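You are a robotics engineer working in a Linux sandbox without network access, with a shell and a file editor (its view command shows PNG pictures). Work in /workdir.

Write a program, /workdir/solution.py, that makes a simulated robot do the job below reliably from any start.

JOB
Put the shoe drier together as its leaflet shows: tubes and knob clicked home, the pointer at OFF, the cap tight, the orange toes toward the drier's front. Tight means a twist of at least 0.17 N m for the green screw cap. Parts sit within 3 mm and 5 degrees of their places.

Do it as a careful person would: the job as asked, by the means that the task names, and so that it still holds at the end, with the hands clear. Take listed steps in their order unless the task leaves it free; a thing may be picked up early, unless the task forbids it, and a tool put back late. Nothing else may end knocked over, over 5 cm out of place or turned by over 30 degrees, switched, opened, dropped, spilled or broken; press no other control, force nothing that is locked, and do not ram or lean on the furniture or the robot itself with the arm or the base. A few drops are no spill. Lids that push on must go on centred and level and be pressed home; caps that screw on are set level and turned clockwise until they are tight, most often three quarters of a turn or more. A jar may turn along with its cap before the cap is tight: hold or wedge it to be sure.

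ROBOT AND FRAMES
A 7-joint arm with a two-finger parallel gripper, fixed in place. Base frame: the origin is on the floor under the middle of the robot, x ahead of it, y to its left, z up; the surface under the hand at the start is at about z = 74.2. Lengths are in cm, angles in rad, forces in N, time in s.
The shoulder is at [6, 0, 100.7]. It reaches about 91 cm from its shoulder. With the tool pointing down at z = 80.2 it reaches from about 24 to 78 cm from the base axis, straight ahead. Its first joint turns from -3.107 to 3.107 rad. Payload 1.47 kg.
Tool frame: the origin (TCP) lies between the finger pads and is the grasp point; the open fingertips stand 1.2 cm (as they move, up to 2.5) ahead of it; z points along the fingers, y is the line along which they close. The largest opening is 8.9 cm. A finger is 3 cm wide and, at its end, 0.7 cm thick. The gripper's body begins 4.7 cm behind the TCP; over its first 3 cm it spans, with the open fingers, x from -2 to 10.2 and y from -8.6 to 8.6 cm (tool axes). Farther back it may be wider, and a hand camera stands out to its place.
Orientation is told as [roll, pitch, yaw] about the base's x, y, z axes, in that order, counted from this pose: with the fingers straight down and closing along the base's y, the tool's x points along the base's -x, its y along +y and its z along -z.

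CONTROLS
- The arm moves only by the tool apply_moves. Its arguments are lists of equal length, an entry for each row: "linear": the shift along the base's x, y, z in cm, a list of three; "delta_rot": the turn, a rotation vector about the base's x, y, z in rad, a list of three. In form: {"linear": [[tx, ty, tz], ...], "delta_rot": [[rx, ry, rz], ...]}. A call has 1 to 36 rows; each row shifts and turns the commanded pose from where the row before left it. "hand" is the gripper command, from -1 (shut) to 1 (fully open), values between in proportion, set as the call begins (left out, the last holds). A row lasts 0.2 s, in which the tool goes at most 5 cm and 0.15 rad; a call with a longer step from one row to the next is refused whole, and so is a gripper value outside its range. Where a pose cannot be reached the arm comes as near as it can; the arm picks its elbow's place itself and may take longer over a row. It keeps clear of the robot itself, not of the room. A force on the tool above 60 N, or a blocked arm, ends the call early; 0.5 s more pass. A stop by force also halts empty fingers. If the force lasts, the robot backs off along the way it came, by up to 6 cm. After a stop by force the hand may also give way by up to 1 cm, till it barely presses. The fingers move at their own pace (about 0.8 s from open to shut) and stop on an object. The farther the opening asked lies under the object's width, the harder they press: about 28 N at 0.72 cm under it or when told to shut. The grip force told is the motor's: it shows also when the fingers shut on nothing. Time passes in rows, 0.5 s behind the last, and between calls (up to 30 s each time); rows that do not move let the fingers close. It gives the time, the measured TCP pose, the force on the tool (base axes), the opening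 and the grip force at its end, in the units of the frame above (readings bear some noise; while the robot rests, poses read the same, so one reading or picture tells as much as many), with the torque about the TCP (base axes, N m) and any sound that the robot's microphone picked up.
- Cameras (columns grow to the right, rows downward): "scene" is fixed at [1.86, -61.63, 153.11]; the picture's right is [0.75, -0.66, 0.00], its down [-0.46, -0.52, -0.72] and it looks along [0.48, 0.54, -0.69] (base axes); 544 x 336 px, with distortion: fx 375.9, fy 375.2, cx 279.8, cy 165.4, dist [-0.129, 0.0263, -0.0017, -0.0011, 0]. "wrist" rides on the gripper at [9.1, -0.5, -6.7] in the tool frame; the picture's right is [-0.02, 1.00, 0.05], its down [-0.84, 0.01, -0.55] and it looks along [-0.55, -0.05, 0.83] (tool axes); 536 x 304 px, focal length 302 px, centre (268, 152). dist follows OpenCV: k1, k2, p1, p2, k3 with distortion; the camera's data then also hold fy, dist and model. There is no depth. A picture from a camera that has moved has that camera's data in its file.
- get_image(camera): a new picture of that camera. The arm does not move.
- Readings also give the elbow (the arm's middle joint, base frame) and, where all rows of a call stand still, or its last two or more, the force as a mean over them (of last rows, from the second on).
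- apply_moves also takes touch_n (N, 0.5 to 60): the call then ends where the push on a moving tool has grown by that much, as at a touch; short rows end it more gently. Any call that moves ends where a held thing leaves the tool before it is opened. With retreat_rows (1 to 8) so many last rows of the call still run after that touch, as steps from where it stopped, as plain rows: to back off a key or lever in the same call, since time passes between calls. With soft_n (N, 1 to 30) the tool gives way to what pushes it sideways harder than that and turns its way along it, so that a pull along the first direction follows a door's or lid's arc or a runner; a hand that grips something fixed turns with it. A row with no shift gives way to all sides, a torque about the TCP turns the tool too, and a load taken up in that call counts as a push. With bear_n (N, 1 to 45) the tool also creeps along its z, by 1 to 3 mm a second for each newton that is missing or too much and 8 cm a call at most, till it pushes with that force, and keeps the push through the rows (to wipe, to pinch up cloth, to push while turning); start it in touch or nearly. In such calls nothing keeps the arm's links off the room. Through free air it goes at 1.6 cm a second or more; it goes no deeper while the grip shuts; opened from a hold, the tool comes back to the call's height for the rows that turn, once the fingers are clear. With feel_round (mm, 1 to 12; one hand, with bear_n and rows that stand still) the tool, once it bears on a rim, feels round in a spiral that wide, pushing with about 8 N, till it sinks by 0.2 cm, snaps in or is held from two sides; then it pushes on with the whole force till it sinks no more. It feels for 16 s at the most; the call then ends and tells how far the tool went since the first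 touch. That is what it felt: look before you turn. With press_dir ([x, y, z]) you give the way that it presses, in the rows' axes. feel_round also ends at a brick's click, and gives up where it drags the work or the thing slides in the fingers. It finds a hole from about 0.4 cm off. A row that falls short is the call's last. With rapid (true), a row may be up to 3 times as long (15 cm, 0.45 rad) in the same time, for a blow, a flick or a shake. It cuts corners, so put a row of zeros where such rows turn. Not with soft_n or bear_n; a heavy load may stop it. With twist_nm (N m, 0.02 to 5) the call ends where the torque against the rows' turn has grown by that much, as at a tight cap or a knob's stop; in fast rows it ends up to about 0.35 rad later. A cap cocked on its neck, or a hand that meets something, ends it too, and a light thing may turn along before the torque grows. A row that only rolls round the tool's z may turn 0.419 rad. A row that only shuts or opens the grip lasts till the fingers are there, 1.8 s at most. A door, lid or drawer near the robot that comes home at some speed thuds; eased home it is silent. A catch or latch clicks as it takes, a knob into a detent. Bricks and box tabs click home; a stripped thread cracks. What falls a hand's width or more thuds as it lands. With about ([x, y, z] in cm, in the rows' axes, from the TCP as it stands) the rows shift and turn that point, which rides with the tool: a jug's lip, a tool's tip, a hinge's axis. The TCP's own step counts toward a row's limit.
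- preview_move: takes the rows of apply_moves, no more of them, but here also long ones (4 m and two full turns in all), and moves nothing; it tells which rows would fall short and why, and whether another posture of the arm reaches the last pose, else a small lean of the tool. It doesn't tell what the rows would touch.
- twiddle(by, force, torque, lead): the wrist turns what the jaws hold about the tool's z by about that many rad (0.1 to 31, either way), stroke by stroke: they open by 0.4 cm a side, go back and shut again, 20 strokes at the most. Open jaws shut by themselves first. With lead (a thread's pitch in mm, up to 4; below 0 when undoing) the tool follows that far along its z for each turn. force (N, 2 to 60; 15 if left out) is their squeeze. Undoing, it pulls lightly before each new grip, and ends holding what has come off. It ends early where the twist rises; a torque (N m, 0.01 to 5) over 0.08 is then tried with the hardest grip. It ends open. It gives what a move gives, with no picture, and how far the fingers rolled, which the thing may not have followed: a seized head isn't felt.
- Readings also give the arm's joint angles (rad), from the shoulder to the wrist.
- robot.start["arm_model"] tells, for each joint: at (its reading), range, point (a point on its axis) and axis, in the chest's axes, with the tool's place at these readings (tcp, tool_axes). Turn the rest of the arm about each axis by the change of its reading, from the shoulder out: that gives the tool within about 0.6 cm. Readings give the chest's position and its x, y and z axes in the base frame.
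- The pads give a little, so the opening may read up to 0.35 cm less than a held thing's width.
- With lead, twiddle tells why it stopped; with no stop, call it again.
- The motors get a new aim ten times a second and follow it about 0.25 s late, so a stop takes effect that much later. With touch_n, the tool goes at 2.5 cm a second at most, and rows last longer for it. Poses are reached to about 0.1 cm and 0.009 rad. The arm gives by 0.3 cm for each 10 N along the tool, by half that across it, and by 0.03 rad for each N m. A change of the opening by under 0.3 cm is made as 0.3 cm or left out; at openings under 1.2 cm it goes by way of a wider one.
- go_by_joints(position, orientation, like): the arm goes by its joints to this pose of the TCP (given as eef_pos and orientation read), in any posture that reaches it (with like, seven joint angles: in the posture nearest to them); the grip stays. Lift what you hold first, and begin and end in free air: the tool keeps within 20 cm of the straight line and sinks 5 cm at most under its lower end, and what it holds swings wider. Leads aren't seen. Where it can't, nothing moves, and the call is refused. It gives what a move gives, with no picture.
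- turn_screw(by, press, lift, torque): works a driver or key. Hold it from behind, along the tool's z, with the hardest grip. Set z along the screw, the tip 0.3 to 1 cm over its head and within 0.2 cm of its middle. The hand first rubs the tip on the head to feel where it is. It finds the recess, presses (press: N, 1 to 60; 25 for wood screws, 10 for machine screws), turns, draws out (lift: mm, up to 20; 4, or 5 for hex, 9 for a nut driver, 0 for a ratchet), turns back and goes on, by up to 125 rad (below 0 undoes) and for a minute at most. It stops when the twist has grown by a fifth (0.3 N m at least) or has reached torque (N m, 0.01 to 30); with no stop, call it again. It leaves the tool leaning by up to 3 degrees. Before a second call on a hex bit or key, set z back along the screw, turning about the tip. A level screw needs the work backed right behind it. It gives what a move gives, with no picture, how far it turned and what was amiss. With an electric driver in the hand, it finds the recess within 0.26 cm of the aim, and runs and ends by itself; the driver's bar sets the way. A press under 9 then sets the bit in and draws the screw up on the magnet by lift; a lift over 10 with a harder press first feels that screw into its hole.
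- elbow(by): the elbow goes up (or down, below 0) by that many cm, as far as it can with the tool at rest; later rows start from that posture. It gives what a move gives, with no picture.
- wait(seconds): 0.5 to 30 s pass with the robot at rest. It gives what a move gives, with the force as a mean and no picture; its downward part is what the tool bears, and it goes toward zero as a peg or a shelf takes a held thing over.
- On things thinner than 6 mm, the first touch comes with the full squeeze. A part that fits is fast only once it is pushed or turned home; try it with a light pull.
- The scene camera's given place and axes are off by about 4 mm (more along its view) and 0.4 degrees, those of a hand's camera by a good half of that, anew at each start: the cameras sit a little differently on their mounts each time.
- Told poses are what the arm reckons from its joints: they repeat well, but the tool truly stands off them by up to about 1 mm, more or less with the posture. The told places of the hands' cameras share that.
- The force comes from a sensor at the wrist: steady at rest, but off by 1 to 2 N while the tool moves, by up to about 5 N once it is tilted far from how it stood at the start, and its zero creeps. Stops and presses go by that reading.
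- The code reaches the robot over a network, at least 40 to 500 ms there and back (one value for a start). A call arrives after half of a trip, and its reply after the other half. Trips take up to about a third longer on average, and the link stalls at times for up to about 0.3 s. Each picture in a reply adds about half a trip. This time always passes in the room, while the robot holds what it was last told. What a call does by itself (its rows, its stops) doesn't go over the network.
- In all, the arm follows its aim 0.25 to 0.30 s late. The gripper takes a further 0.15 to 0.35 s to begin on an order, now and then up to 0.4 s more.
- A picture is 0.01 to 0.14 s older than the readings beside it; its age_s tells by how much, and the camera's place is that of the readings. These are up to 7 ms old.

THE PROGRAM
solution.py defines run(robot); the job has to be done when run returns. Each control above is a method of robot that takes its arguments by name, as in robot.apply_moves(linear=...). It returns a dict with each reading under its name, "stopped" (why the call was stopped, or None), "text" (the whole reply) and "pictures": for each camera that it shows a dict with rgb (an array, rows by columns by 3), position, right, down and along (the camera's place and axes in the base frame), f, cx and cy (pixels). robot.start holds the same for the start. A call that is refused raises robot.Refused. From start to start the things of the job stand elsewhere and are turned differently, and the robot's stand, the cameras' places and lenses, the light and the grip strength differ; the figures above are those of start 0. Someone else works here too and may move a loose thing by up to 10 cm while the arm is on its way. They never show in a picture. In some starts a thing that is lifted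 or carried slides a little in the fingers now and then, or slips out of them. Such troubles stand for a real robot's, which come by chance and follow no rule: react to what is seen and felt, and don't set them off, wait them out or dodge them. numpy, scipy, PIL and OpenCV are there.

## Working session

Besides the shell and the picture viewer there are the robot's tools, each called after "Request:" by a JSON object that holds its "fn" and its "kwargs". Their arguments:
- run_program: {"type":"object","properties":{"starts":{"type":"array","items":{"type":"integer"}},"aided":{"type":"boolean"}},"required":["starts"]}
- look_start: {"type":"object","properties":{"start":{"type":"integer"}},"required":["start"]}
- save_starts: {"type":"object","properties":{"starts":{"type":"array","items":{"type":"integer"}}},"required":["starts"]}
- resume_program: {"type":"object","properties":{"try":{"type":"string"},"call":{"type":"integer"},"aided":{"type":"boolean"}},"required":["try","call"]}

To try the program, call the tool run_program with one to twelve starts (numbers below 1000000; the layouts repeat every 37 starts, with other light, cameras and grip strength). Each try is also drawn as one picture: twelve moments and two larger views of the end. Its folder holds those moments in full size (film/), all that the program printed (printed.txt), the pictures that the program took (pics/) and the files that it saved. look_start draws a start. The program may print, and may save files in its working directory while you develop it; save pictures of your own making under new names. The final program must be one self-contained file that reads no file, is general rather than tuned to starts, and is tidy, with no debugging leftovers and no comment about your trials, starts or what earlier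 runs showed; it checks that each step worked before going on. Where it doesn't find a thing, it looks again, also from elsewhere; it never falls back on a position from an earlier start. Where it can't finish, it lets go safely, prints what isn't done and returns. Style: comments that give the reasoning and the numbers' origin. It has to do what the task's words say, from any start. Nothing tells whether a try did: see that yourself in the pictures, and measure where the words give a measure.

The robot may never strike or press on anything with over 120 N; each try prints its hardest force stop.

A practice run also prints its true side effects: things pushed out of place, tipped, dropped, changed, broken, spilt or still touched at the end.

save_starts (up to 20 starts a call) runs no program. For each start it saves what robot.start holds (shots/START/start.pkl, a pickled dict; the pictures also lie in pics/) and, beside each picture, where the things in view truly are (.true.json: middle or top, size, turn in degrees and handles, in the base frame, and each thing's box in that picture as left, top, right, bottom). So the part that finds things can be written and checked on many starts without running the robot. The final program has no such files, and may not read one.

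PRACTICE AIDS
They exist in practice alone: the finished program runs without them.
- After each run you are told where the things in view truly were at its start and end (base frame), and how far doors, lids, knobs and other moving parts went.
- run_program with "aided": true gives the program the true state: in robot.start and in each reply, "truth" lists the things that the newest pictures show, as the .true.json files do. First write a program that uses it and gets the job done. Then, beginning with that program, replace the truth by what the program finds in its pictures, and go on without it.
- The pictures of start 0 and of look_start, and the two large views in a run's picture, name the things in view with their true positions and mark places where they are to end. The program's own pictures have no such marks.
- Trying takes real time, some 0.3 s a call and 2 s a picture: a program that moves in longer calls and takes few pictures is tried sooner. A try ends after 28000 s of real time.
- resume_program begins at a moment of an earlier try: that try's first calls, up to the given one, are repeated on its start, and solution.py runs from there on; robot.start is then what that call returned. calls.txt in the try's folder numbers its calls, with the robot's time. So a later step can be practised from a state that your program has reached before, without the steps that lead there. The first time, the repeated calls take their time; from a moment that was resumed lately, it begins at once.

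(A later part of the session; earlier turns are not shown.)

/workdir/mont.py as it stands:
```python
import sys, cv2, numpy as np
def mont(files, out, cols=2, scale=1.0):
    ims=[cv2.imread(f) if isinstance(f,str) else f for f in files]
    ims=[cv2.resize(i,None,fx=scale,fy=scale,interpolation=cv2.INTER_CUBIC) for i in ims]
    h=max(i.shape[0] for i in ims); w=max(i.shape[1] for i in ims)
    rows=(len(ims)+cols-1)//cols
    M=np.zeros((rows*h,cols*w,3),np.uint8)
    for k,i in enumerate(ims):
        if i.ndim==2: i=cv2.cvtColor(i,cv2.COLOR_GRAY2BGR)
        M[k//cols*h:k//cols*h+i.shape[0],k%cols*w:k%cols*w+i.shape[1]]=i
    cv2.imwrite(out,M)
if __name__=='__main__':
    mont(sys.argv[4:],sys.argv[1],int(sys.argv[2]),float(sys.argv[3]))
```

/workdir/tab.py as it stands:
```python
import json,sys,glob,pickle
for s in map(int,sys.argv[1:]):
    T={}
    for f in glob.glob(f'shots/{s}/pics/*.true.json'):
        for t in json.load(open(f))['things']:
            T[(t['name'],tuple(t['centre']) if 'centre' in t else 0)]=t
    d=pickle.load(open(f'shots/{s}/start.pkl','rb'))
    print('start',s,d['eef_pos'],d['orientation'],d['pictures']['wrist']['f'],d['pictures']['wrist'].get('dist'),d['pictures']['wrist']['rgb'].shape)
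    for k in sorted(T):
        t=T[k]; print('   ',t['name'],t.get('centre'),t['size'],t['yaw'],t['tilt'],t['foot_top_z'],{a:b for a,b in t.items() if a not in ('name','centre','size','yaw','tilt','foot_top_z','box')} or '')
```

```bash
cd /workdir; cat > lay.py <<'E'
import json,sys,glob,pickle,cv2,numpy as np
from mont import mont
ims=[]
col={'orange':(0,128,255),'blue':(255,80,0),'green':(0,200,0),'cedar':(80,120,200),'long':(0,0,0),'short':(120,120,120),'black':(128,0,128),'air fi':(200,200,0),'pack':(60,110,150),'shoe drier base':(0,0,255)}
names=set()
for s in range(40):
    T={}
    for f in glob.glob(f'shots/{s}/pics/*.true.json'):
        for t in json.load(open(f))['things']:
            T[(t['name'],tuple(t['centre']))]=t
    d=pickle.load(open(f'shots/{s}/start.pkl','rb'))
    im=np.full((260,380,3),255,np.uint8)
    P=lambda x,y:(int(190-2*y),int(210-2*x))
    cv2.circle(im,P(0,0),4,(0,0,0),-1); cv2.circle(im,P(6,0),144,(200,200,200)); cv2.rectangle(im,(0,0),(379,259),(0,0,0))
    cv2.drawMarker(im,P(*d['eef_pos'][:2]),(0,0,255))
    b=None
    for t in T.values():
        names.add(t['name'])
        c=(255,0,255)
        for k in col:
            if t['name'].startswith(k): c=col[k]
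        a=np.radians(t['yaw']);R=np.array([[np.cos(a),-np.sin(a)],[np.sin(a),np.cos(a)]])
        pts=[P(*(np.array(t['centre'][:2])+R@(np.array(q)*t['size'][:2]/2))) for q in [(1,1),(1,-1),(-1,-1),(-1,1)]]
        cv2.polylines(im,[np.array(pts)],True,c,2)
        if t['name']=='shoe drier base':
            b=t; cv2.line(im,P(*t['centre'][:2]),P(*(np.array(t['centre'][:2])+R@[0,-9])),c,1)
        if t['tilt']: print('   tilt',s,t)
    cv2.putText(im,str(s),(5,20),0,.6,(0,0,0))
    ims.append(im)
    w=d['pictures']['wrist']; sc=d['pictures']['scene']
    print(s,len(T),d['eef_pos'],'f',w['f'],(w['position']-d['eef_pos']).round(1),w['along'].round(2),w.get('dist'),'| scene',sc['position'].round(0),sc['f'],sc.get('model'),'| base',b and (b['size'][0],b['foot_top_z'][0]), np.round(d['joint angles'],1))
print(names)
mont(ims[:20],'v/a.png',5);mont(ims[20:],'v/b.png',5)
E
python3 lay.py
```

```text
0 15 [37.88, 19.46, 107.42] f 301.8 [-9.2 -0.6  6.7] [ 0.55 -0.05 -0.83] None | scene [  2. -62. 153.] 375.9 radial | base (22.0, 74.2) [ 1.5 -0.5 -0.8  2.1 -0.4  1.5 -2.2]
1 14 [41.96, -6.81, 107.86] f 246.8 [-9.  -0.   6.3] [ 0.48  0.06 -0.88] None | scene [ -1. 107. 162.] 425.0 radial | base (25.1, 73.3) [-1.6 -0.9  0.9  2.   0.6  1.7  2.3]
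2 14 [37.39, 11.56, 108.8] f 283.6 [-9.2 -0.3  6.5] [ 0.5   0.04 -0.86] None | scene [-34.  59. 151.] 355.2 radial | base (22.4, 74.9) [ 1.2 -0.6 -0.6  2.1 -0.3  1.6 -2.4]
3 14 [37.47, -20.2, 108.16] f 244.8 [-9.5  0.2  6.7] [ 0.47 -0.01 -0.88] None | scene [ -9.  58. 156.] 425.0 radial | base (25.2, 73.1) [-0.7 -0.4  0.1  2.1  0.   1.4  2.5]
4 14 [41.48, 8.3, 103.25] f 271.3 [-9.6 -0.2  7. ] [ 0.51  0.04 -0.86] None | scene [ 32.  85. 138.] 344.4 radial | base (25.4, 73.0) [ 1.3 -0.6 -0.8  2.2 -0.4  1.4 -2.5]
5 15 [53.36, -0.41, 102.78] f 285.1 [-8.5 -0.2  6.6] [ 0.54 -0.04 -0.84] None | scene [-49.  80. 181.] 416.6 radial | base (22.3, 73.7) [-1.8 -0.9  1.3  1.8  0.8  1.6  2.5]
6 14 [5.51, 38.95, 110.51] f 270.7 [-9.   0.5  6.4] [ 0.52  0.01 -0.86] None | scene [ 35. -17. 170.] 349.2 radial | base (22.3, 74.9) [ 1.5 -0.3  0.   1.9  0.   1.5 -1.6]
7 14 [37.18, 0.4, 108.22] f 273.4 [-9.  -0.2  6.3] [ 0.51  0.04 -0.86] None | scene [ 15.  58. 156.] 319.3 radial | base (22.5, 74.2) [ 1.  -0.8 -0.6  2.2 -0.4  1.6 -2.6]
8 14 [46.13, 4.17, 101.17] f 302.6 [-9.1 -0.2  6.5] [ 0.54 -0.04 -0.84] None | scene [-21.  35. 167.] 331.8 radial | base (24.7, 74.4) [ 0.9 -0.3 -0.7  2.2 -0.2  1.2 -2.8]
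9 16 [46.18, 3.47, 100.02] f 281.2 [-9.2 -0.1  6.3] [ 0.48 -0.07 -0.88] None | scene [  5.  78. 188.] 429.3 radial | base (24.9, 73.1) [ 1.2 -0.4 -0.9  2.2 -0.4  1.3 -2.7]
10 14 [-2.25, 44.77, 112.02] f 288.7 [-8.5 -0.4  6.4] [ 0.52  0.   -0.86] None | scene [-19.  83. 148.] 373.7 radial | base (24.5, 74.9) [ 1.7 -0.1  0.   1.7  0.   1.5 -1.4]
11 15 [37.02, 21.23, 107.11] f 297.1 [-8.7  0.4  7. ] [ 0.53  0.02 -0.85] None | scene [ 15. -65. 153.] 397.0 radial | base (25.5, 74.5) [ 1.  -0.4 -0.3  2.1 -0.1  1.4 -2.4]
12 14 [47.21, 24.88, 109.68] f 267.6 [-9.4  0.4  6.7] [ 0.49 -0.05 -0.87] None | scene [-54.  95. 167.] 416.6 radial | base (24.2, 74.8) [ 0.5  0.   0.1  1.6 -0.   1.5 -2.6]
13 15 [46.44, 1.05, 101.36] f 255.2 [-9.2  0.3  6.9] [ 0.48 -0.02 -0.88] None | scene [-59.  39. 184.] 420.8 radial | base (24.5, 74.7) [ 1.5 -0.7 -1.1  2.1 -0.7  1.5 -2.6]
14 15 [46.5, -1.3, 104.42] f 287.4 [-9.5 -0.3  7. ] [ 0.48  0.07 -0.87] None | scene [-31.  79. 170.] 416.6 radial | base (25.4, 74.2) [ 1.4 -0.8 -1.1  2.  -0.6  1.5 -2.6]
15 14 [38.15, 8.77, 111.04] f 290.4 [-9.  -0.3  6.9] [ 0.56 -0.02 -0.83] None | scene [-11.  63. 156.] 381.0 radial | base (22.4, 74.0) [ 1.2 -0.7 -0.6  2.1 -0.4  1.6 -2.5]
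16 15 [42.05, 15.53, 100.19] f 294.0 [-8.6  0.   6.8] [ 0.59  0.03 -0.81] None | scene [  4. -65. 148.] 363.7 radial | base (24.9, 73.2) [ 1.2 -0.4 -0.7  2.2 -0.3  1.2 -2.5]
17 15 [42.42, 32.46, 106.31] f 292.4 [-8.7 -0.5  6.8] [ 0.5   0.01 -0.86] None | scene [ 47. -40. 144.] 380.3 radial | base (25.0, 74.4) [ 0.7  0.   0.   1.7 -0.   1.4 -2.4]
18 15 [49.19, 8.04, 100.61] f 241.7 [-9.1  0.3  6.8] [ 0.59  0.03 -0.81] None | scene [ 25. -57. 144.] 425.0 radial | base (22.7, 73.4) [ 1.7 -0.5 -1.2  2.  -0.5  1.3 -2.5]
19 15 [41.16, 32.14, 100.51] f 244.4 [-8.8 -0.6  6.8] [ 0.45  0.02 -0.89] None | scene [-35.  59. 154.] 404.8 radial | base (21.8, 73.2) [ 0.7  0.   0.   1.9  0.   1.2 -2.4]
20 14 [40.07, 1.91, 105.21] f 247.9 [-9.1 -0.2  6.6] [ 0.59 -0.02 -0.81] None | scene [-37.  64. 145.] 395.1 radial | base (22.4, 73.3) [ 1.4 -0.9 -0.8  2.2 -0.6  1.6 -2.4]
21 14 [30.37, 36.53, 100.16] f 269.2 [-9.3 -0.4  6.8] [ 0.52  0.   -0.85] None | scene [ 26. -51. 158.] 315.8 radial | base (23.8, 73.1) [ 1.  -0.1  0.   2.1  0.   1.2 -2.2]
22 14 [40.81, 21.86, 103.5] f 240.8 [-9.4 -0.3  6.8] [ 0.5  -0.05 -0.86] None | scene [ 45. 104. 140.] 375.2 radial | base (24.5, 74.9) [ 0.9 -0.2 -0.3  2.1 -0.1  1.3 -2.5]
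23 15 [37.24, 35.31, 103.78] f 263.0 [-9.3  0.3  6.3] [ 0.53  0.06 -0.85] None | scene [ 28. -43. 156.] 339.3 radial | base (23.3, 73.6) [ 0.8 -0.   0.   1.9  0.   1.3 -2.3]
24 15 [28.36, 29.5, 104.82] f 298.6 [-8.8 -0.3  6.5] [ 0.57  0.03 -0.82] None | scene [ 70. -33. 142.] 361.7 radial | base (24.7, 74.4) [ 0.9 -0.4  0.   2.2  0.   1.3 -2.2]
25 15 [32.55, 34.53, 103.97] f 294.5 [-8.9 -0.3  6.6] [ 0.52  0.06 -0.85] None | scene [ 74. -37. 146.] 393.0 radial | base (25.1, 73.7) [ 0.9 -0.1  0.   2.   0.   1.3 -2.2]
26 13 [38.78, 5.4, 111.41] f 241.8 [-9.3  0.3  6.8] [ 0.58 -0.06 -0.81] None | scene [ 29. -52. 161.] 289.7 radial | base (25.0, 74.4) [ 1.4 -0.8 -0.7  2.  -0.5  1.7 -2.4]
27 14 [26.56, -44.86, 102.6] f 256.8 [-9.3  0.   6.8] [ 0.57  0.07 -0.82] None | scene [ 54.  31. 161.] 323.1 radial | base (23.5, 73.9) [-1.1  0.1 -0.   1.8  0.   1.3  2. ]
28 14 [17.12, 45.62, 107.47] f 270.9 [-9.1 -0.1  6.4] [ 0.53 -0.07 -0.84] None | scene [ 41. -28. 163.] 317.3 radial | base (25.4, 74.1) [ 1.3 -0.   0.   1.8  0.   1.4 -1.8]
29 14 [38.46, 8.83, 108.54] f 275.8 [-9.4 -0.6  6.7] [ 0.46 -0.02 -0.89] None | scene [ 83. -11. 150.] 341.5 radial | base (24.3, 74.4) [ 1.3 -0.7 -0.7  2.1 -0.4  1.6 -2.4]
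30 14 [36.71, 13.64, 107.66] f 253.2 [-8.8  0.5  6.4] [ 0.44  0.02 -0.9 ] None | scene [ 22.  82. 149.] 332.6 radial | base (25.1, 73.3) [ 1.2 -0.6 -0.6  2.2 -0.3  1.5 -2.4]
31 14 [-3.38, 44.22, 102.18] f 259.5 [-8.8 -0.6  6.3] [ 0.59  0.01 -0.81] None | scene [ 77. -47. 168.] 416.6 radial | base (22.3, 73.6) [ 1.8 -0.1  0.   2.   0.   1.2 -1.4]
32 14 [40.61, 17.02, 108.29] f 263.1 [-8.6 -0.3  6.6] [ 0.53 -0.02 -0.85] None | scene [-37.  40. 147.] 429.3 radial | base (25.0, 73.9) [ 1.2 -0.4 -0.6  2.  -0.2  1.5 -2.5]
33 15 [29.49, -32.2, 102.11] f 295.8 [-8.9 -0.2  7. ] [ 0.47  0.01 -0.88] None | scene [ 21.  43. 159.] 391.1 radial | base (21.9, 73.1) [-0.9 -0.3 -0.   2.2 -0.   1.2  2.2]
34 15 [44.72, 11.96, 103.56] f 273.9 [-9.1 -0.2  6.6] [ 0.45  0.   -0.9 ] None | scene [-33.  52. 150.] 404.5 radial | base (22.9, 73.3) [ 1.1 -0.3 -0.7  2.1 -0.2  1.3 -2.7]
35 14 [39.15, -18.01, 109.01] f 264.6 [-9.1  0.3  6.8] [ 0.55 -0.07 -0.83] None | scene [ -3.  54. 155.] 352.5 radial | base (24.4, 73.7) [-0.6 -0.3  0.1  2.   0.   1.5  2.6]
36 14 [42.17, -18.22, 105.03] f 270.9 [-8.8  0.3  6.5] [ 0.51 -0.04 -0.86] None | scene [  2.  71. 157.] 366.1 radial | base (25.3, 73.5) [-0.7 -0.3  0.2  2.1  0.1  1.3  2.6]
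37 14 [41.03, -17.26, 108.99] f 261.2 [-9.2 -0.1  6.5] [ 0.48 -0.   -0.88] None | scene [ 45.  68. 164.] 323.3 radial | base (22.0, 74.2) [-0.6 -0.3  0.2  2.   0.   1.4  2.6]
38 14 [43.11, 24.84, 106.82] f 244.8 [-9.   0.4  6.4] [ 0.49  0.04 -0.87] None | scene [ 25. -28. 165.] 408.0 radial | base (25.1, 73.3) [ 0.6 -0.1 -0.   1.9 -0.   1.4 -2.6]
39 14 [24.99, 33.63, 106.4] f 305.2 [-9.3 -0.   6.5] [ 0.45  0.04 -0.89] None | scene [ 36. -32. 152.] 378.9 radial | base (22.4, 74.9) [ 1.1 -0.3 -0.   2.1 -0.   1.4 -2.1]
{'shoe drier leaflet', 'shoe drier base', 'packing insert', 'air filter', 'black timer knob', 'orange shoe nozzle', 'long air tube', 'green screw cap', 'oven cleaner can', 'blue glove nozzle', 'laundry detergent', 'air freshener can', 'cedar scent block', 'short air tube'}
```

View /workdir/v/a.png

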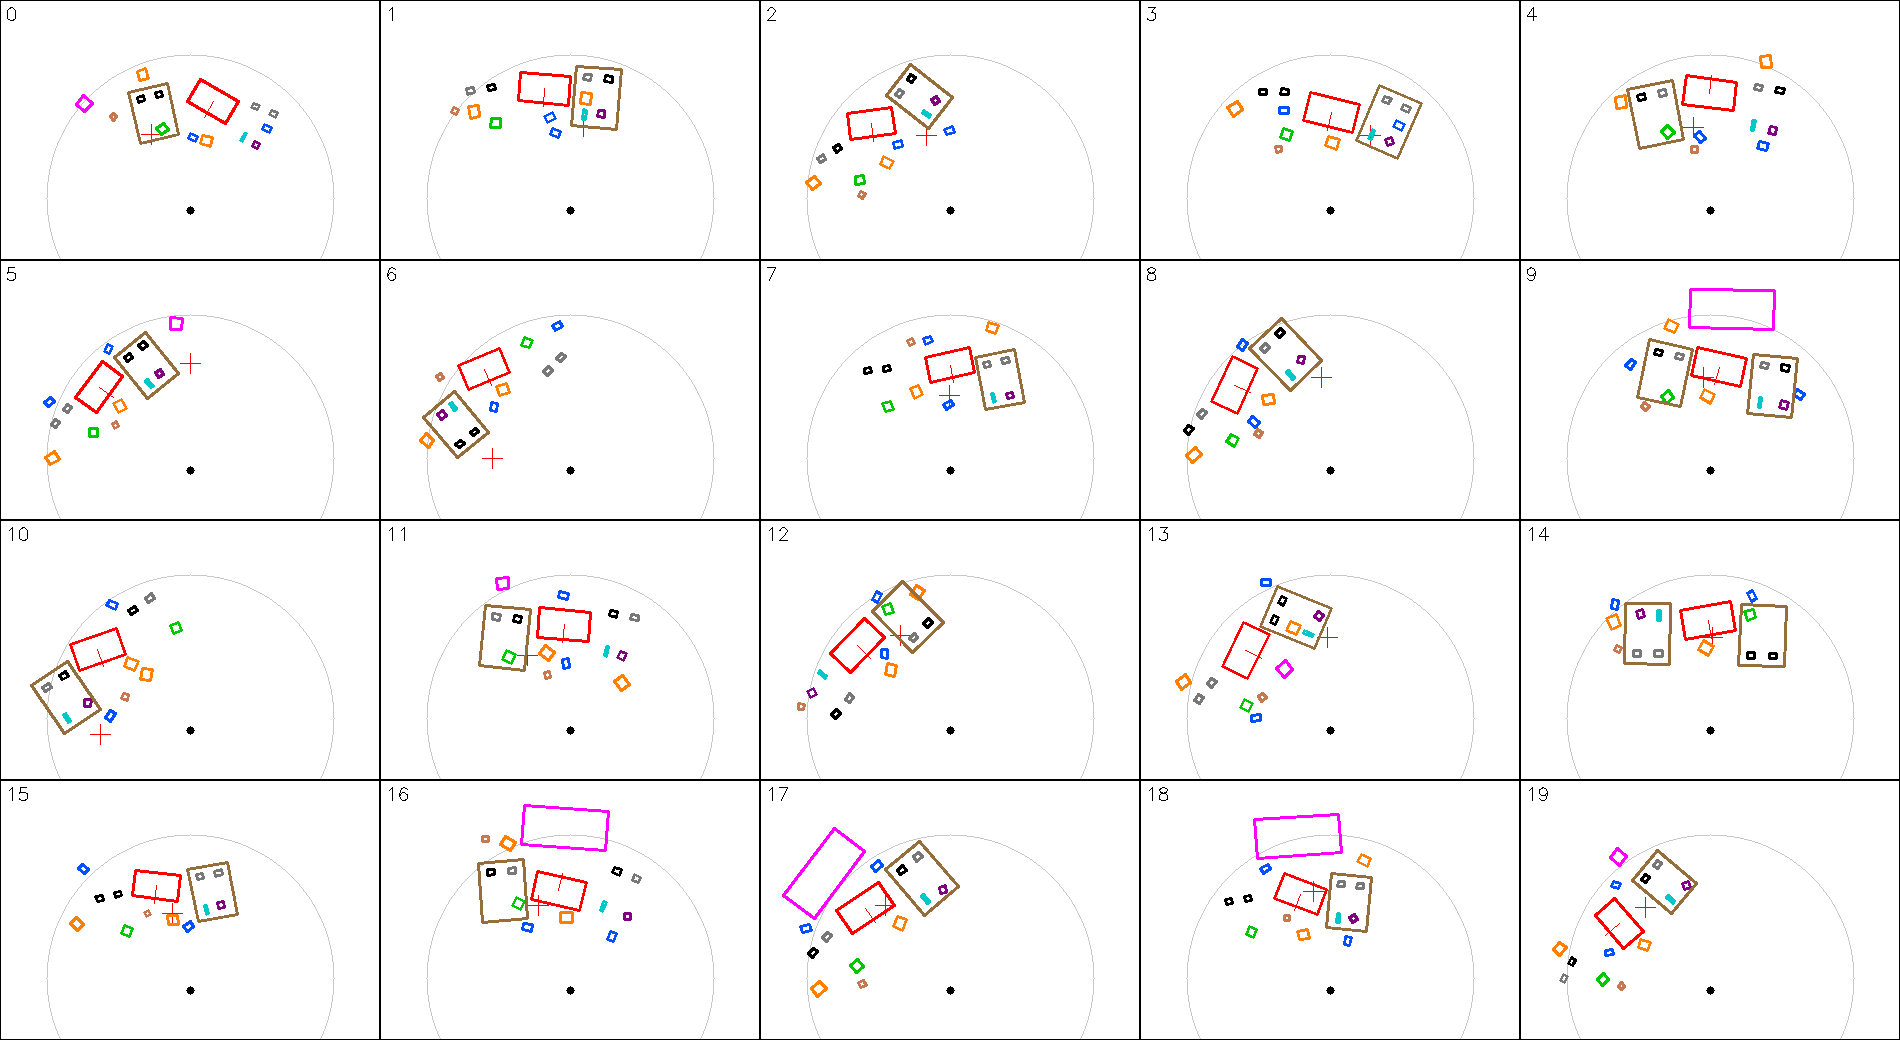

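View /workdir/v/b.png

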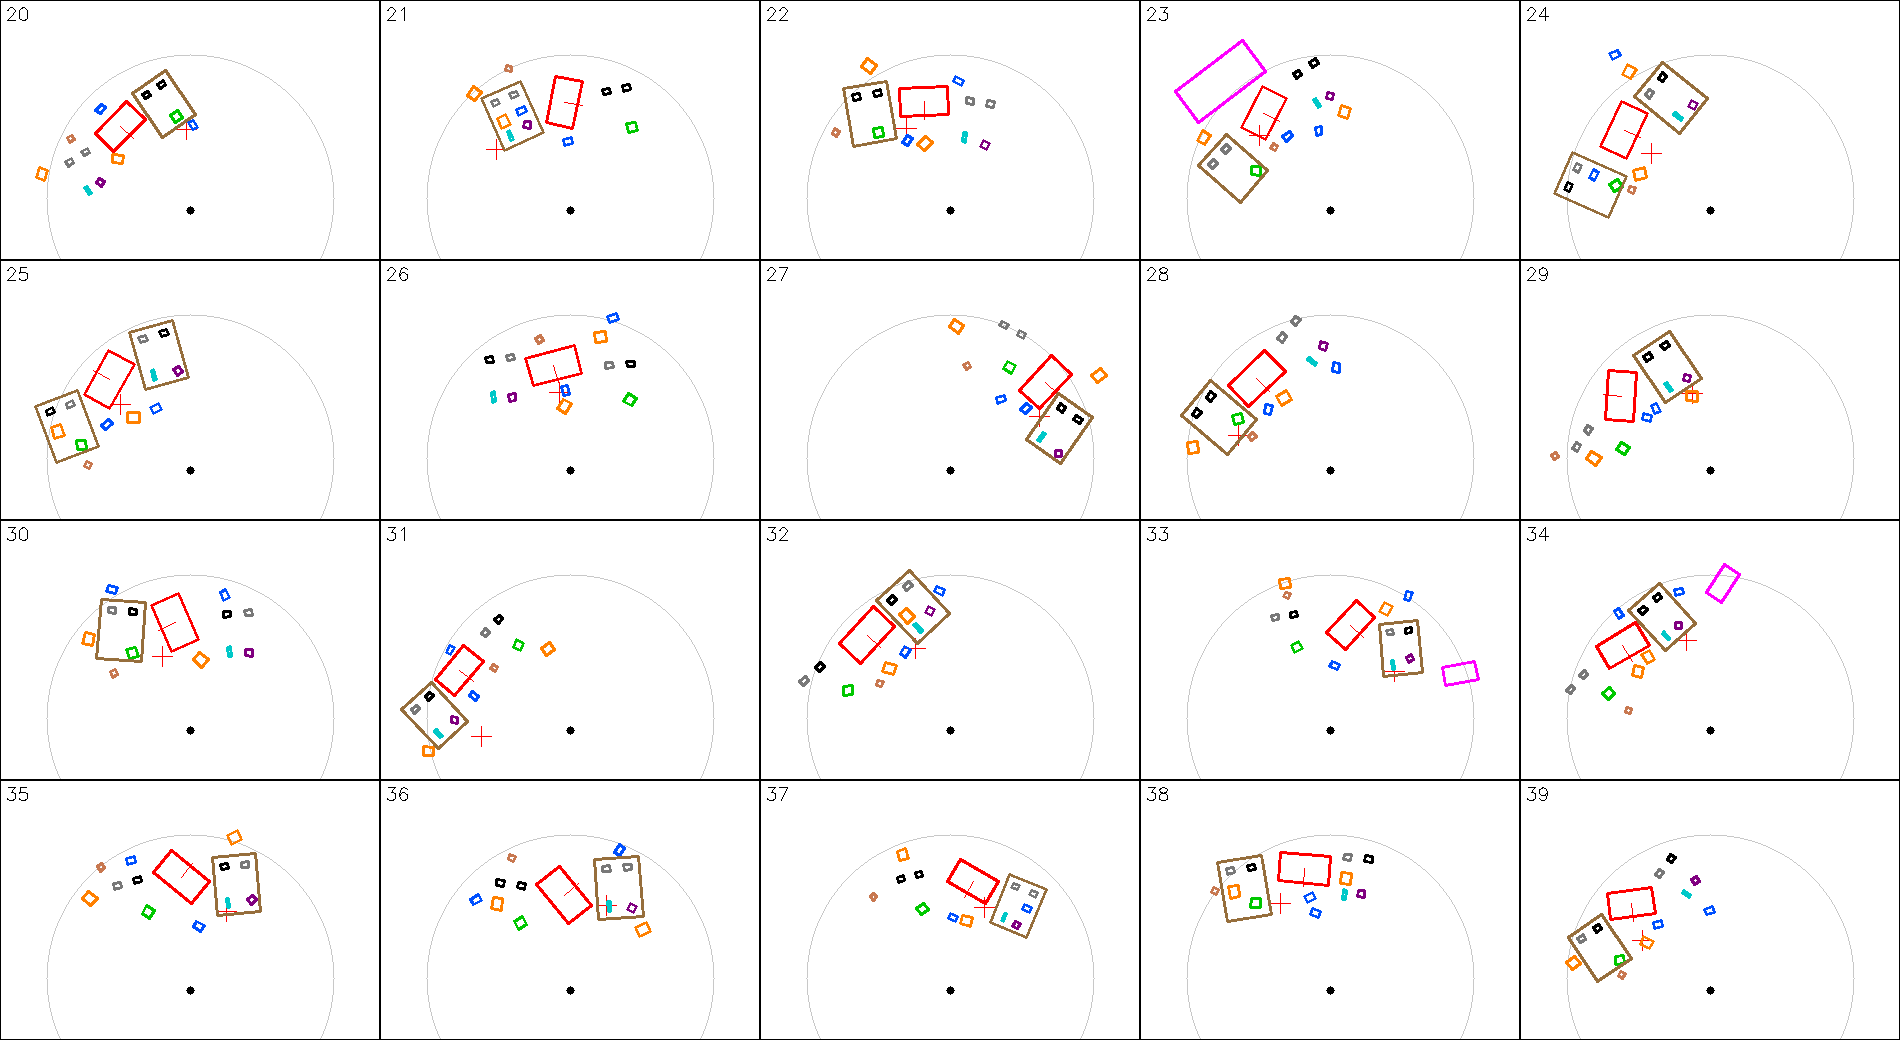

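```bash
cd /workdir; python3 tab.py 9 | cut -c1-150; grep -h -o '{"name": "shoe drier leaflet"[^}]*}' shots/*/pics/*.true.json | cut -c1-160
cat > lib0.py <<'E'
import numpy as np, pickle, time
from scipy.spatial.transform import Rotation as Rot
R0=np.diag([-1.,1,-1])
def pose(r):
    return np.array(r['eef_pos'],float), Rot.from_euler('xyz',r['orientation']).as_matrix()@R0
def Rz(a): return Rot.from_rotvec([0,0,a]).as_matrix()
def Ry(a): return Rot.from_rotvec([0,a,0]).as_matrix()
class Arm:
    def __init__(s,robot):
        s.r=robot; s.last=robot.start; s.p,s.R=pose(robot.start)
        w=robot.start['pictures']['wrist']
        s.cp=s.R.T@(w['position']-s.p); s.cR=s.R.T@np.array([w['right'],w['down'],w['along']]).T
        s.log=[]
    def move(s,p,R=None,step=4.,**kw):
        R=s.R if R is None else R
        d=np.array(p)-s.p; w=Rot.from_matrix(R@s.R.T).as_rotvec()
        n=int(max(1,np.ceil(np.linalg.norm(d)/step),np.ceil(np.linalg.norm(w)/.14)))
        k=0
        while k<n:
            m=min(36,n-k); k+=m
            t=time.time()
            s.last=s.r.apply_moves(linear=[(d/n).tolist()]*m,delta_rot=[(w/n).tolist()]*m,**kw)
            if s.last['stopped']: break
        s.p,s.R=np.array(p,float),R
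        if s.last['stopped']: s.p,s.R=pose(s.last)
        return s.last
    def look(s,target,yaw,pitch,dist):
        # camera looks at target; tool heading yaw, pitched forward by pitch
        R=Rz(yaw)@Ry(-pitch)@R0
        c=np.array(target)-dist*(R@s.cR@np.array([0,-.12,1]))
        return c-R@s.cp,R
    def snap(s,tag=''):
        r=s.r.get_image(camera='wrist'); s.log.append((tag,r)); return r
E
cat lib0.py > solution.py; cat >> solution.py <<'E'
def run(robot):
    a=Arm(robot)
    T={t['name']:t for t in robot.start['truth']}
    L=T['shoe drier leaflet']; B=T['shoe drier base']
    r=a.move(a.p+[0,0,5]); print(r['text'],r.keys(),r['pictures'].keys())
    c=np.array(L['centre'])
    r=a.move(*a.look(c,0,0.45,34)); print(r['text']); r=a.snap(); print(r['text'],r.keys())
    for dy,dz in [(10,4),(-10,4),(-10,-6),(10,-6)]:
        r=a.move(*a.look(c+[dz*.5,dy,dz],0,0.45,21)); print(r['text'][:200]); a.snap()
    a.move([50,0,105],R0)
    b=np.array(B['centre']); b[2]=B['foot_top_z'][1]
    for yaw,pitch,dist in [(0,0,22),(0,-.5,20),(1.3,0,20),(0,0,16)]:
        r=a.move(*a.look(b,yaw,pitch,dist)); print(r['text'][:400]); a.snap()
    print(robot.preview_move(linear=[[30,0,0]],delta_rot=[[0,0,0]]))
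    print(robot.preview_move(linear=[[0,0,0]]*4,delta_rot=[[0,0,-.5]]*4))
    pickle.dump(a.log,open('log.pkl','wb'))
E
```

```text
start 9 [46.18, 3.47, 100.02] [0.0, -0.002, 0.0] 281.2 None (304, 536, 3)
    air filter [33.7, -25.1, 77.1] [1.3, 4.8, 6.4] 84.0 0 [73.9, 80.3] 
    black timer knob [32.5, -37.0, 76.1] [3.3, 3.3, 1.9] -19.0 0 [75.2, 77.1] 
    blue glove nozzle [37.7, -44.6, 77.3] [4.4, 3.1, 8.4] -126.0 0 [73.1, 81.5] 
    blue glove nozzle [52.8, 39.6, 77.3] [4.4, 3.1, 8.4] 142.0 0 [73.1, 81.5] 
    cedar scent block [31.8, 32.4, 75.0] [2.7, 2.7, 3.8] 139.0 0 [73.1, 76.9] 
    green screw cap [36.5, 21.2, 76.6] [4.5, 4.5, 2.9] -143.0 0 [75.2, 78.1] 
    long air tube [51.0, -37.6, 81.3] [3.6, 2.7, 14.7] -96.0 0 [73.9, 88.7] 
    long air tube [58.8, 25.6, 81.3] [3.6, 2.7, 14.7] -102.0 0 [73.9, 88.7] 
    orange shoe nozzle [36.9, 1.3, 77.5] [4.8, 5.7, 9.0] -28.0 0 [73.1, 82.0] 
    orange shoe nozzle [71.9, 19.3, 77.5] [4.8, 5.7, 9.0] 156.0 0 [73.1, 82.0] 
    packing insert [42.0, -31.3, 74.1] [22.1, 29.5, 2.1] -96.0 0 [73.1, 75.2] 
    packing insert [48.3, 22.5, 74.1] [22.1, 29.5, 2.1] -102.0 0 [73.1, 75.2] 
    shoe drier base [51.5, -4.5, 76.8] [24.9, 14.3, 7.5] -103.0 0 [73.1, 80.6] 
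    shoe drier leaflet [80.3, -11.1, 86.3] [42.0, 19.3, 26.5] -91.0 0 [73.1, 99.6] 
    short air tube [52.2, -27.1, 78.7] [3.6, 2.7, 9.5] -99.0 0 [73.9, 83.4] 
    short air tube [56.7, 15.3, 78.7] [3.6, 2.7, 9.5] 78.0 0 [73.9, 83.4] 
{"name": "shoe drier leaflet", "centre": [81.0, 2.6, 86.5], "size": [42.0, 19.3, 26.5], "yaw": -94.0, "tilt": 0, "foot_top_z": [73.2, 99.7], "box": [291, 71, 42
{"name": "shoe drier leaflet", "centre": [81.0, 2.6, 86.5], "size": [42.0, 19.3, 26.5], "yaw": -94.0, "tilt": 0, "foot_top_z": [73.2, 99.7], "box": [39, 221, 32
{"name": "shoe drier leaflet", "centre": [58.4, 62.9, 87.6], "size": [42.0, 19.3, 26.5], "yaw": -37.0, "tilt": 0, "foot_top_z": [74.3, 100.9], "box": [290, 28, 
{"name": "shoe drier leaflet", "centre": [58.4, 62.9, 87.6], "size": [42.0, 19.3, 26.5], "yaw": -37.0, "tilt": 0, "foot_top_z": [74.3, 100.9], "box": [330, 3, 5
{"name": "shoe drier leaflet", "centre": [76.9, 16.0, 86.6], "size": [42.0, 19.3, 26.5], "yaw": -86.0, "tilt": 0, "foot_top_z": [73.3, 99.9], "box": [286, 27, 4
{"name": "shoe drier leaflet", "centre": [76.9, 16.0, 86.6], "size": [42.0, 19.3, 26.5], "yaw": -86.0, "tilt": 0, "foot_top_z": [73.3, 99.9], "box": [152, 162, 
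{"name": "shoe drier leaflet", "centre": [64.3, 54.9, 86.8], "size": [42.0, 19.3, 26.5], "yaw": -53.0, "tilt": 0, "foot_top_z": [73.6, 100.1], "box": [251, 18, 
{"name": "shoe drier leaflet", "centre": [64.3, 54.9, 86.8], "size": [42.0, 19.3, 26.5], "yaw": -53.0, "tilt": 0, "foot_top_z": [73.6, 100.1], "box": [231, 123,
{"name": "shoe drier leaflet", "centre": [80.3, -11.1, 86.3], "size": [42.0, 19.3, 26.5], "yaw": -91.0, "tilt": 0, "foot_top_z": [73.1, 99.6], "box": [127, 23, 
{"name": "shoe drier leaflet", "centre": [80.3, -11.1, 86.3], "size": [42.0, 19.3, 26.5], "yaw": -91.0, "tilt": 0, "foot_top_z": [73.1, 99.6], "box": [33, 224, 
```

Request:
{"fn": "run_program", "kwargs": {"starts": [9], "aided": true}}

```text
start 9: the program ran to its end; ended at 22 s after 22 calls; force stops 0; side effects: none; picture: runs/004_start9/film.png
truly, at the start (base frame, cm): shoe drier base middle [51.5, -4.5, 76.8], turned -103.0 degrees; orange shoe nozzle middle [71.9, 19.3, 77.5], turned 156.0 degrees; blue glove nozzle middle [52.8, 39.6, 77.3], turned 142.0 degrees; orange shoe nozzle middle [36.9, 1.3, 77.5], turned -28.0 degrees; blue glove nozzle middle [37.7, -44.6, 77.3], turned -126.0 degrees; air filter middle [33.7, -25.1, 77.1], turned 84.0 degrees; cedar scent block middle [31.8, 32.4, 75.0], turned 139.0 degrees; long air tube middle [51.0, -37.6, 81.3], turned -96.0 degrees; short air tube middle [56.7, 15.3, 78.7], turned 78.0 degrees; long air tube middle [58.8, 25.6, 81.3], turned -102.0 degrees; short air tube middle [52.2, -27.1, 78.7], turned -99.0 degrees; green screw cap middle [36.5, 21.2, 76.6], turned -143.0 degrees; black timer knob middle [32.5, -37.0, 76.1], turned -19.0 degrees; packing insert middle [48.3, 22.5, 74.1], turned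 -102.0 degrees; shoe drier leaflet middle [80.3, -11.1, 86.3], turned -91.0 degrees; packing insert middle [42.0, -31.3, 74.1], turned -96.0 degrees
truly, at the end (base frame, cm): shoe drier base middle [51.5, -4.5, 76.8], turned -103.0 degrees; orange shoe nozzle middle [71.9, 19.3, 77.5], turned 156.0 degrees; blue glove nozzle middle [52.8, 39.6, 77.3], turned 142.0 degrees; orange shoe nozzle middle [36.9, 1.3, 77.5], turned -28.0 degrees; blue glove nozzle middle [37.7, -44.6, 77.3], turned -126.0 degrees; air filter middle [33.7, -25.1, 77.1], turned 84.0 degrees; cedar scent block middle [31.8, 32.4, 75.0], turned 139.0 degrees; long air tube middle [51.0, -37.6, 81.3], turned -96.0 degrees; short air tube middle [56.7, 15.3, 78.7], turned 78.0 degrees; long air tube middle [58.8, 25.6, 81.3], turned -102.0 degrees; short air tube middle [52.2, -27.1, 78.7], turned -99.0 degrees; green screw cap middle [36.5, 21.2, 76.6], turned -143.0 degrees; shoe drier leaflet middle [80.3, -11.1, 86.3], turned -91.0 degrees; packing insert middle [48.3, 22.5, 74.1], turned -102.0 degrees; packing insert middle [42.0, -31.3, 74.1], turned -96.0 degrees
truly, parts that move: card box lid flap turns from 90 (shut) to 0 (open) degrees: 0 at the start, 0 to 0 on the way, 0 at the end
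op_z': [73.1, 75.2]}, {'name': 'packing insert', 'centre': [42.0, -31.3, 74.1], 'size': [22.1, 29.5, 2.1], 'yaw': -96.0, 'tilt': 0, 'foot_top_z': [73.1, 75.2]}], 'pictures': {}}
{'stopped': None, 'text': 'every row is in reach', 'every row is in reach': '', 'truth': [{'name': 'shoe drier base', 'centre': [51.5, -4.5, 76.8], 'size': [24.9, 14.3, 7.5], 'yaw': -103.0, 'tilt': 0, 'foot_top_z': [73.1, 80.6]}, {'name': 'orange shoe nozzle', 'centre': [71.9, 19.3, 77.5], 'size': [4.8, 5.7, 9.0], 'yaw': 156.0, 'tilt': 0, 'foot_top_z': [73.1, 82.0]}, {'name': 'blue glove nozzle', 'centre': [52.8, 39.6, 77.3], 'size': [4.4, 3.1, 8.4], 'yaw': 142.0, 'tilt': 0, 'foot_top_z': [73.1, 81.5]}, {'name': 'orange shoe nozzle', 'centre': [36.9, 1.3, 77.5], 'size': [4.8, 5.7, 9.0], 'yaw': -28.0, 'tilt': 0, 'foot_top_z': [73.1, 82.0]}, {'name': 'blue glove nozzle', 'centre': [37.7, -44.6, 77.3], 'size': [4.4, 3.1, 8.4], 'yaw': -126.0, 'tilt': 0, 'foot_top_z': [73.1, 81.5]}, {'name': 'air filter', 'centre': [33.7, -25.1, 77.1], 'size': [1.3, 4.8, 6.4], 'yaw': 84.0, 'tilt': 0, 'foot_top_z': [73.9, 80.3]}, {'name': 'cedar scent block', 'centre': [31.8, 32.4, 75.0], 'size': [2.7, 2.7, 3.8], 'yaw': 139.0, 'tilt': 0, 'foot_top_z': [73.1, 76.9]}, {'name': 'long air tube', 'centre': [51.0, -37.6, 81.3], 'size': [3.6, 2.7, 14.7], 'yaw': -96.0, 'tilt': 0, 'foot_top_z': [73.9, 88.7]}, {'name': 'short air tube', 'centre': [56.7, 15.3, 78.7], 'size': [3.6, 2.7, 9.5], 'yaw': 78.0, 'tilt': 0, 'foot_top_z': [73.9, 83.4]}, {'name': 'long air tube', 'centre': [58.8, 25.6, 81.3], 'size': [3.6, 2.7, 14.7], 'yaw': -102.0, 'tilt': 0, 'foot_top_z': [73.9, 88.7]}, {'name': 'short air tube', 'centre': [52.2, -27.1, 78.7], 'size': [3.6, 2.7, 9.5], 'yaw': -99.0, 'tilt': 0, 'foot_top_z': [73.9, 83.4]}, {'name': 'green screw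 cap', 'centre': [36.5, 21.2, 76.6], 'size': [4.5, 4.5, 2.9], 'yaw': -143.0, 'tilt': 0, 'foot_top_z': [75.2, 78.1]}, {'name': 'black timer knob', 'centre': [32.5, -37.0, 76.1], 'size': [3.3, 3.3, 1.9], 'yaw': -19.0, 'tilt': 0, 'foot_top_z': [75.2, 77.1]}, {'name': 'shoe drier leaflet', 'centre': [80.3, -11.1, 86.3], 'size': [42.0, 19.3, 26.5], 'yaw': -91.0, 'tilt': 0, 'foot_top_z': [73.1, 99.6]}, {'name': 'packing insert', 'centre': [48.3, 22.5, 74.1], 'size': [22.1, 29.5, 2.1], 'yaw': -102.0, 'tilt': 0, 'foot_top_z': [73.1, 75.2]}, {'name': 'packing insert', 'centre': [42.0, -31.3, 74.1], 'size': [22.1, 29.5, 2.1], 'yaw': -96.0, 'tilt': 0, 'foot_top_z': [73.1, 75.2]}], 'pictures': {}}
```

```bash
cd /workdir; ls runs/004_start9 runs/004_start9/pics; cut -c1-260 runs/004_start9/printed.txt | grep -v -e chest -e torque -e grasp_f -e gripper_w -e '^elbow' -e wrist_f| head -60; cat runs/004_start9/calls.txt | cut -c1-150 | head -5; ls runs/004_start9/pics/*wrist.png; python3 mont.py v/a.png 2 1.8 $(ls runs/004_start9/pics/*wrist.png | sed -n 2,6p); python3 -c "
import cv2; cv2.imwrite('v/a.png',cv2.imread('v/a.png')[::-1,::-1])"; python3 mont.py v/b.png 2 1.8 $(ls runs/004_start9/pics/*wrist.png | tail -4)
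```

```text
runs/004_start9:
calls.txt
film
film.png
log.pkl
pics
printed.txt
solution.py

runs/004_start9/pics:
000_scene.json
000_scene.png
000_wrist.json
000_wrist.png
003_wrist.json
003_wrist.png
005_wrist.json
005_wrist.png
008_wrist.json
008_wrist.png
010_wrist.json
010_wrist.png
012_wrist.json
012_wrist.png
016_wrist.json
016_wrist.png
018_wrist.json
018_wrist.png
021_wrist.json
021_wrist.png
023_wrist.json
023_wrist.png
time: 1.0
eef_pos: [46.14, 3.46, 105.02]
orientation: [0.0, -0.003, 0.001]
joint angles: [1.161, -0.454, -0.88, 2.059, -0.351, 1.393, -2.744]
joints allow a turn about the tool's z of: [6.109, -1.047]
time: 2.9
eef_pos: [66.25, -8.44, 107.78]
orientation: [0.002, -0.447, -0.002]
joint angles: [1.766, -0.504, -1.656, 1.723, -0.613, 0.96, -2.906]
joints allow a turn about the tool's z of: [6.283, -0.349]
taken dict_keys(['stopped', 'text', 'taken', 'truth', 'pictures'])
time: 4.6
eef_pos: [77.89, 0.51, 102.96]
orientation: [0.002, -0.447, -0.005]
joint angles: [2.489, -0.792
time: 6.7
eef_pos: [77.89, -19.42, 102.93]
orientation: [0.005, -0.45, -0.002]
joint angles: [2.258, -0.9
time: 8.4
eef_pos: [72.81, -19.52, 92.93]
orientation: [0.0, -0.45, -0.004]
joint angles: [1.972, -0.988,
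time: 10.7
eef_pos: [72.92, 0.55, 92.91]
orientation: [0.0, -0.45, -0.004]
joint angles: [2.222, -0.864
time: 14.3
eef_pos: [52.62, -2.77, 94.78]
orientation: [-0.002, 0.002, 0.0]
joint angles: [1.669, -0.688, -1.466, 2.035, -0.719, 1.283, -2.663]
joints allow a turn about the tool's z of: [6.109, -0.524]
time: 16.0
eef_pos: [59.04, -3.03, 90.52]
orientation: [0.002, 0.501, 0.002]
joint angles: [2.531, -1.004, -2.047, 1.119, -0.689, 1.932, -2.798]
joints allow a turn about the tool's z of: [6.109, -0.349]
time: 18.3
eef_pos: [54.2, -2.65, 91.87]
orientation: [0.084, 0.21, 0.745]
joint angles: [2.236, -1.703, -1.018, 1.712, -1.522, 2.34, -3.056]
out of reach, approached as far as the arm can: row 6 (row 6: joint 7 at its end (1 is at the shoulder); short by 0.3 cm and 0.052 rad)

time: 21.2
eef_pos: [58.59, -3.56, 88.17]
orientation: [0.087, 0.213, -0.548]
joint angles: [2.121, -1.744, -1.115, 1.646, -1.47, 2.039, -1.92]
joints allow a turn about the tool's z of: [5.061, -1.047]
{'stopped': None, 'text': 'would fall short: row 1 (row 1: the arm is stretched; short by 15.5 cm and 0.0 rad; no clear posture reaches the last pose from here)', 'would fall short': 'row 1 (row 1: the arm is stretched; short by 15.5 cm and 0.0 rad; no clear p
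{'stopped': None, 'text': 'every row is in reach', 'every row is in reach': '', 'truth': [{'name': 'shoe drier base', 'centre': [51.5, -4.5, 76.8], 'size': [24.9, 14.3, 7.5], 'yaw': -103.0, 'tilt': 0, 'foot_top_z': [73.1, 80.6]}, {'name': 'orange shoe nozzle',
1 1.0 s apply_moves
2 2.9 s apply_moves
3 3.0 s get_image
4 4.6 s apply_moves
5 4.8 s get_image
runs/004_start9/pics/000_wrist.png
runs/004_start9/pics/003_wrist.png
runs/004_start9/pics/005_wrist.png
runs/004_start9/pics/008_wrist.png
runs/004_start9/pics/010_wrist.png
runs/004_start9/pics/012_wrist.png
runs/004_start9/pics/016_wrist.png
runs/004_start9/pics/018_wrist.png
runs/004_start9/pics/021_wrist.png
runs/004_start9/pics/023_wrist.png
```

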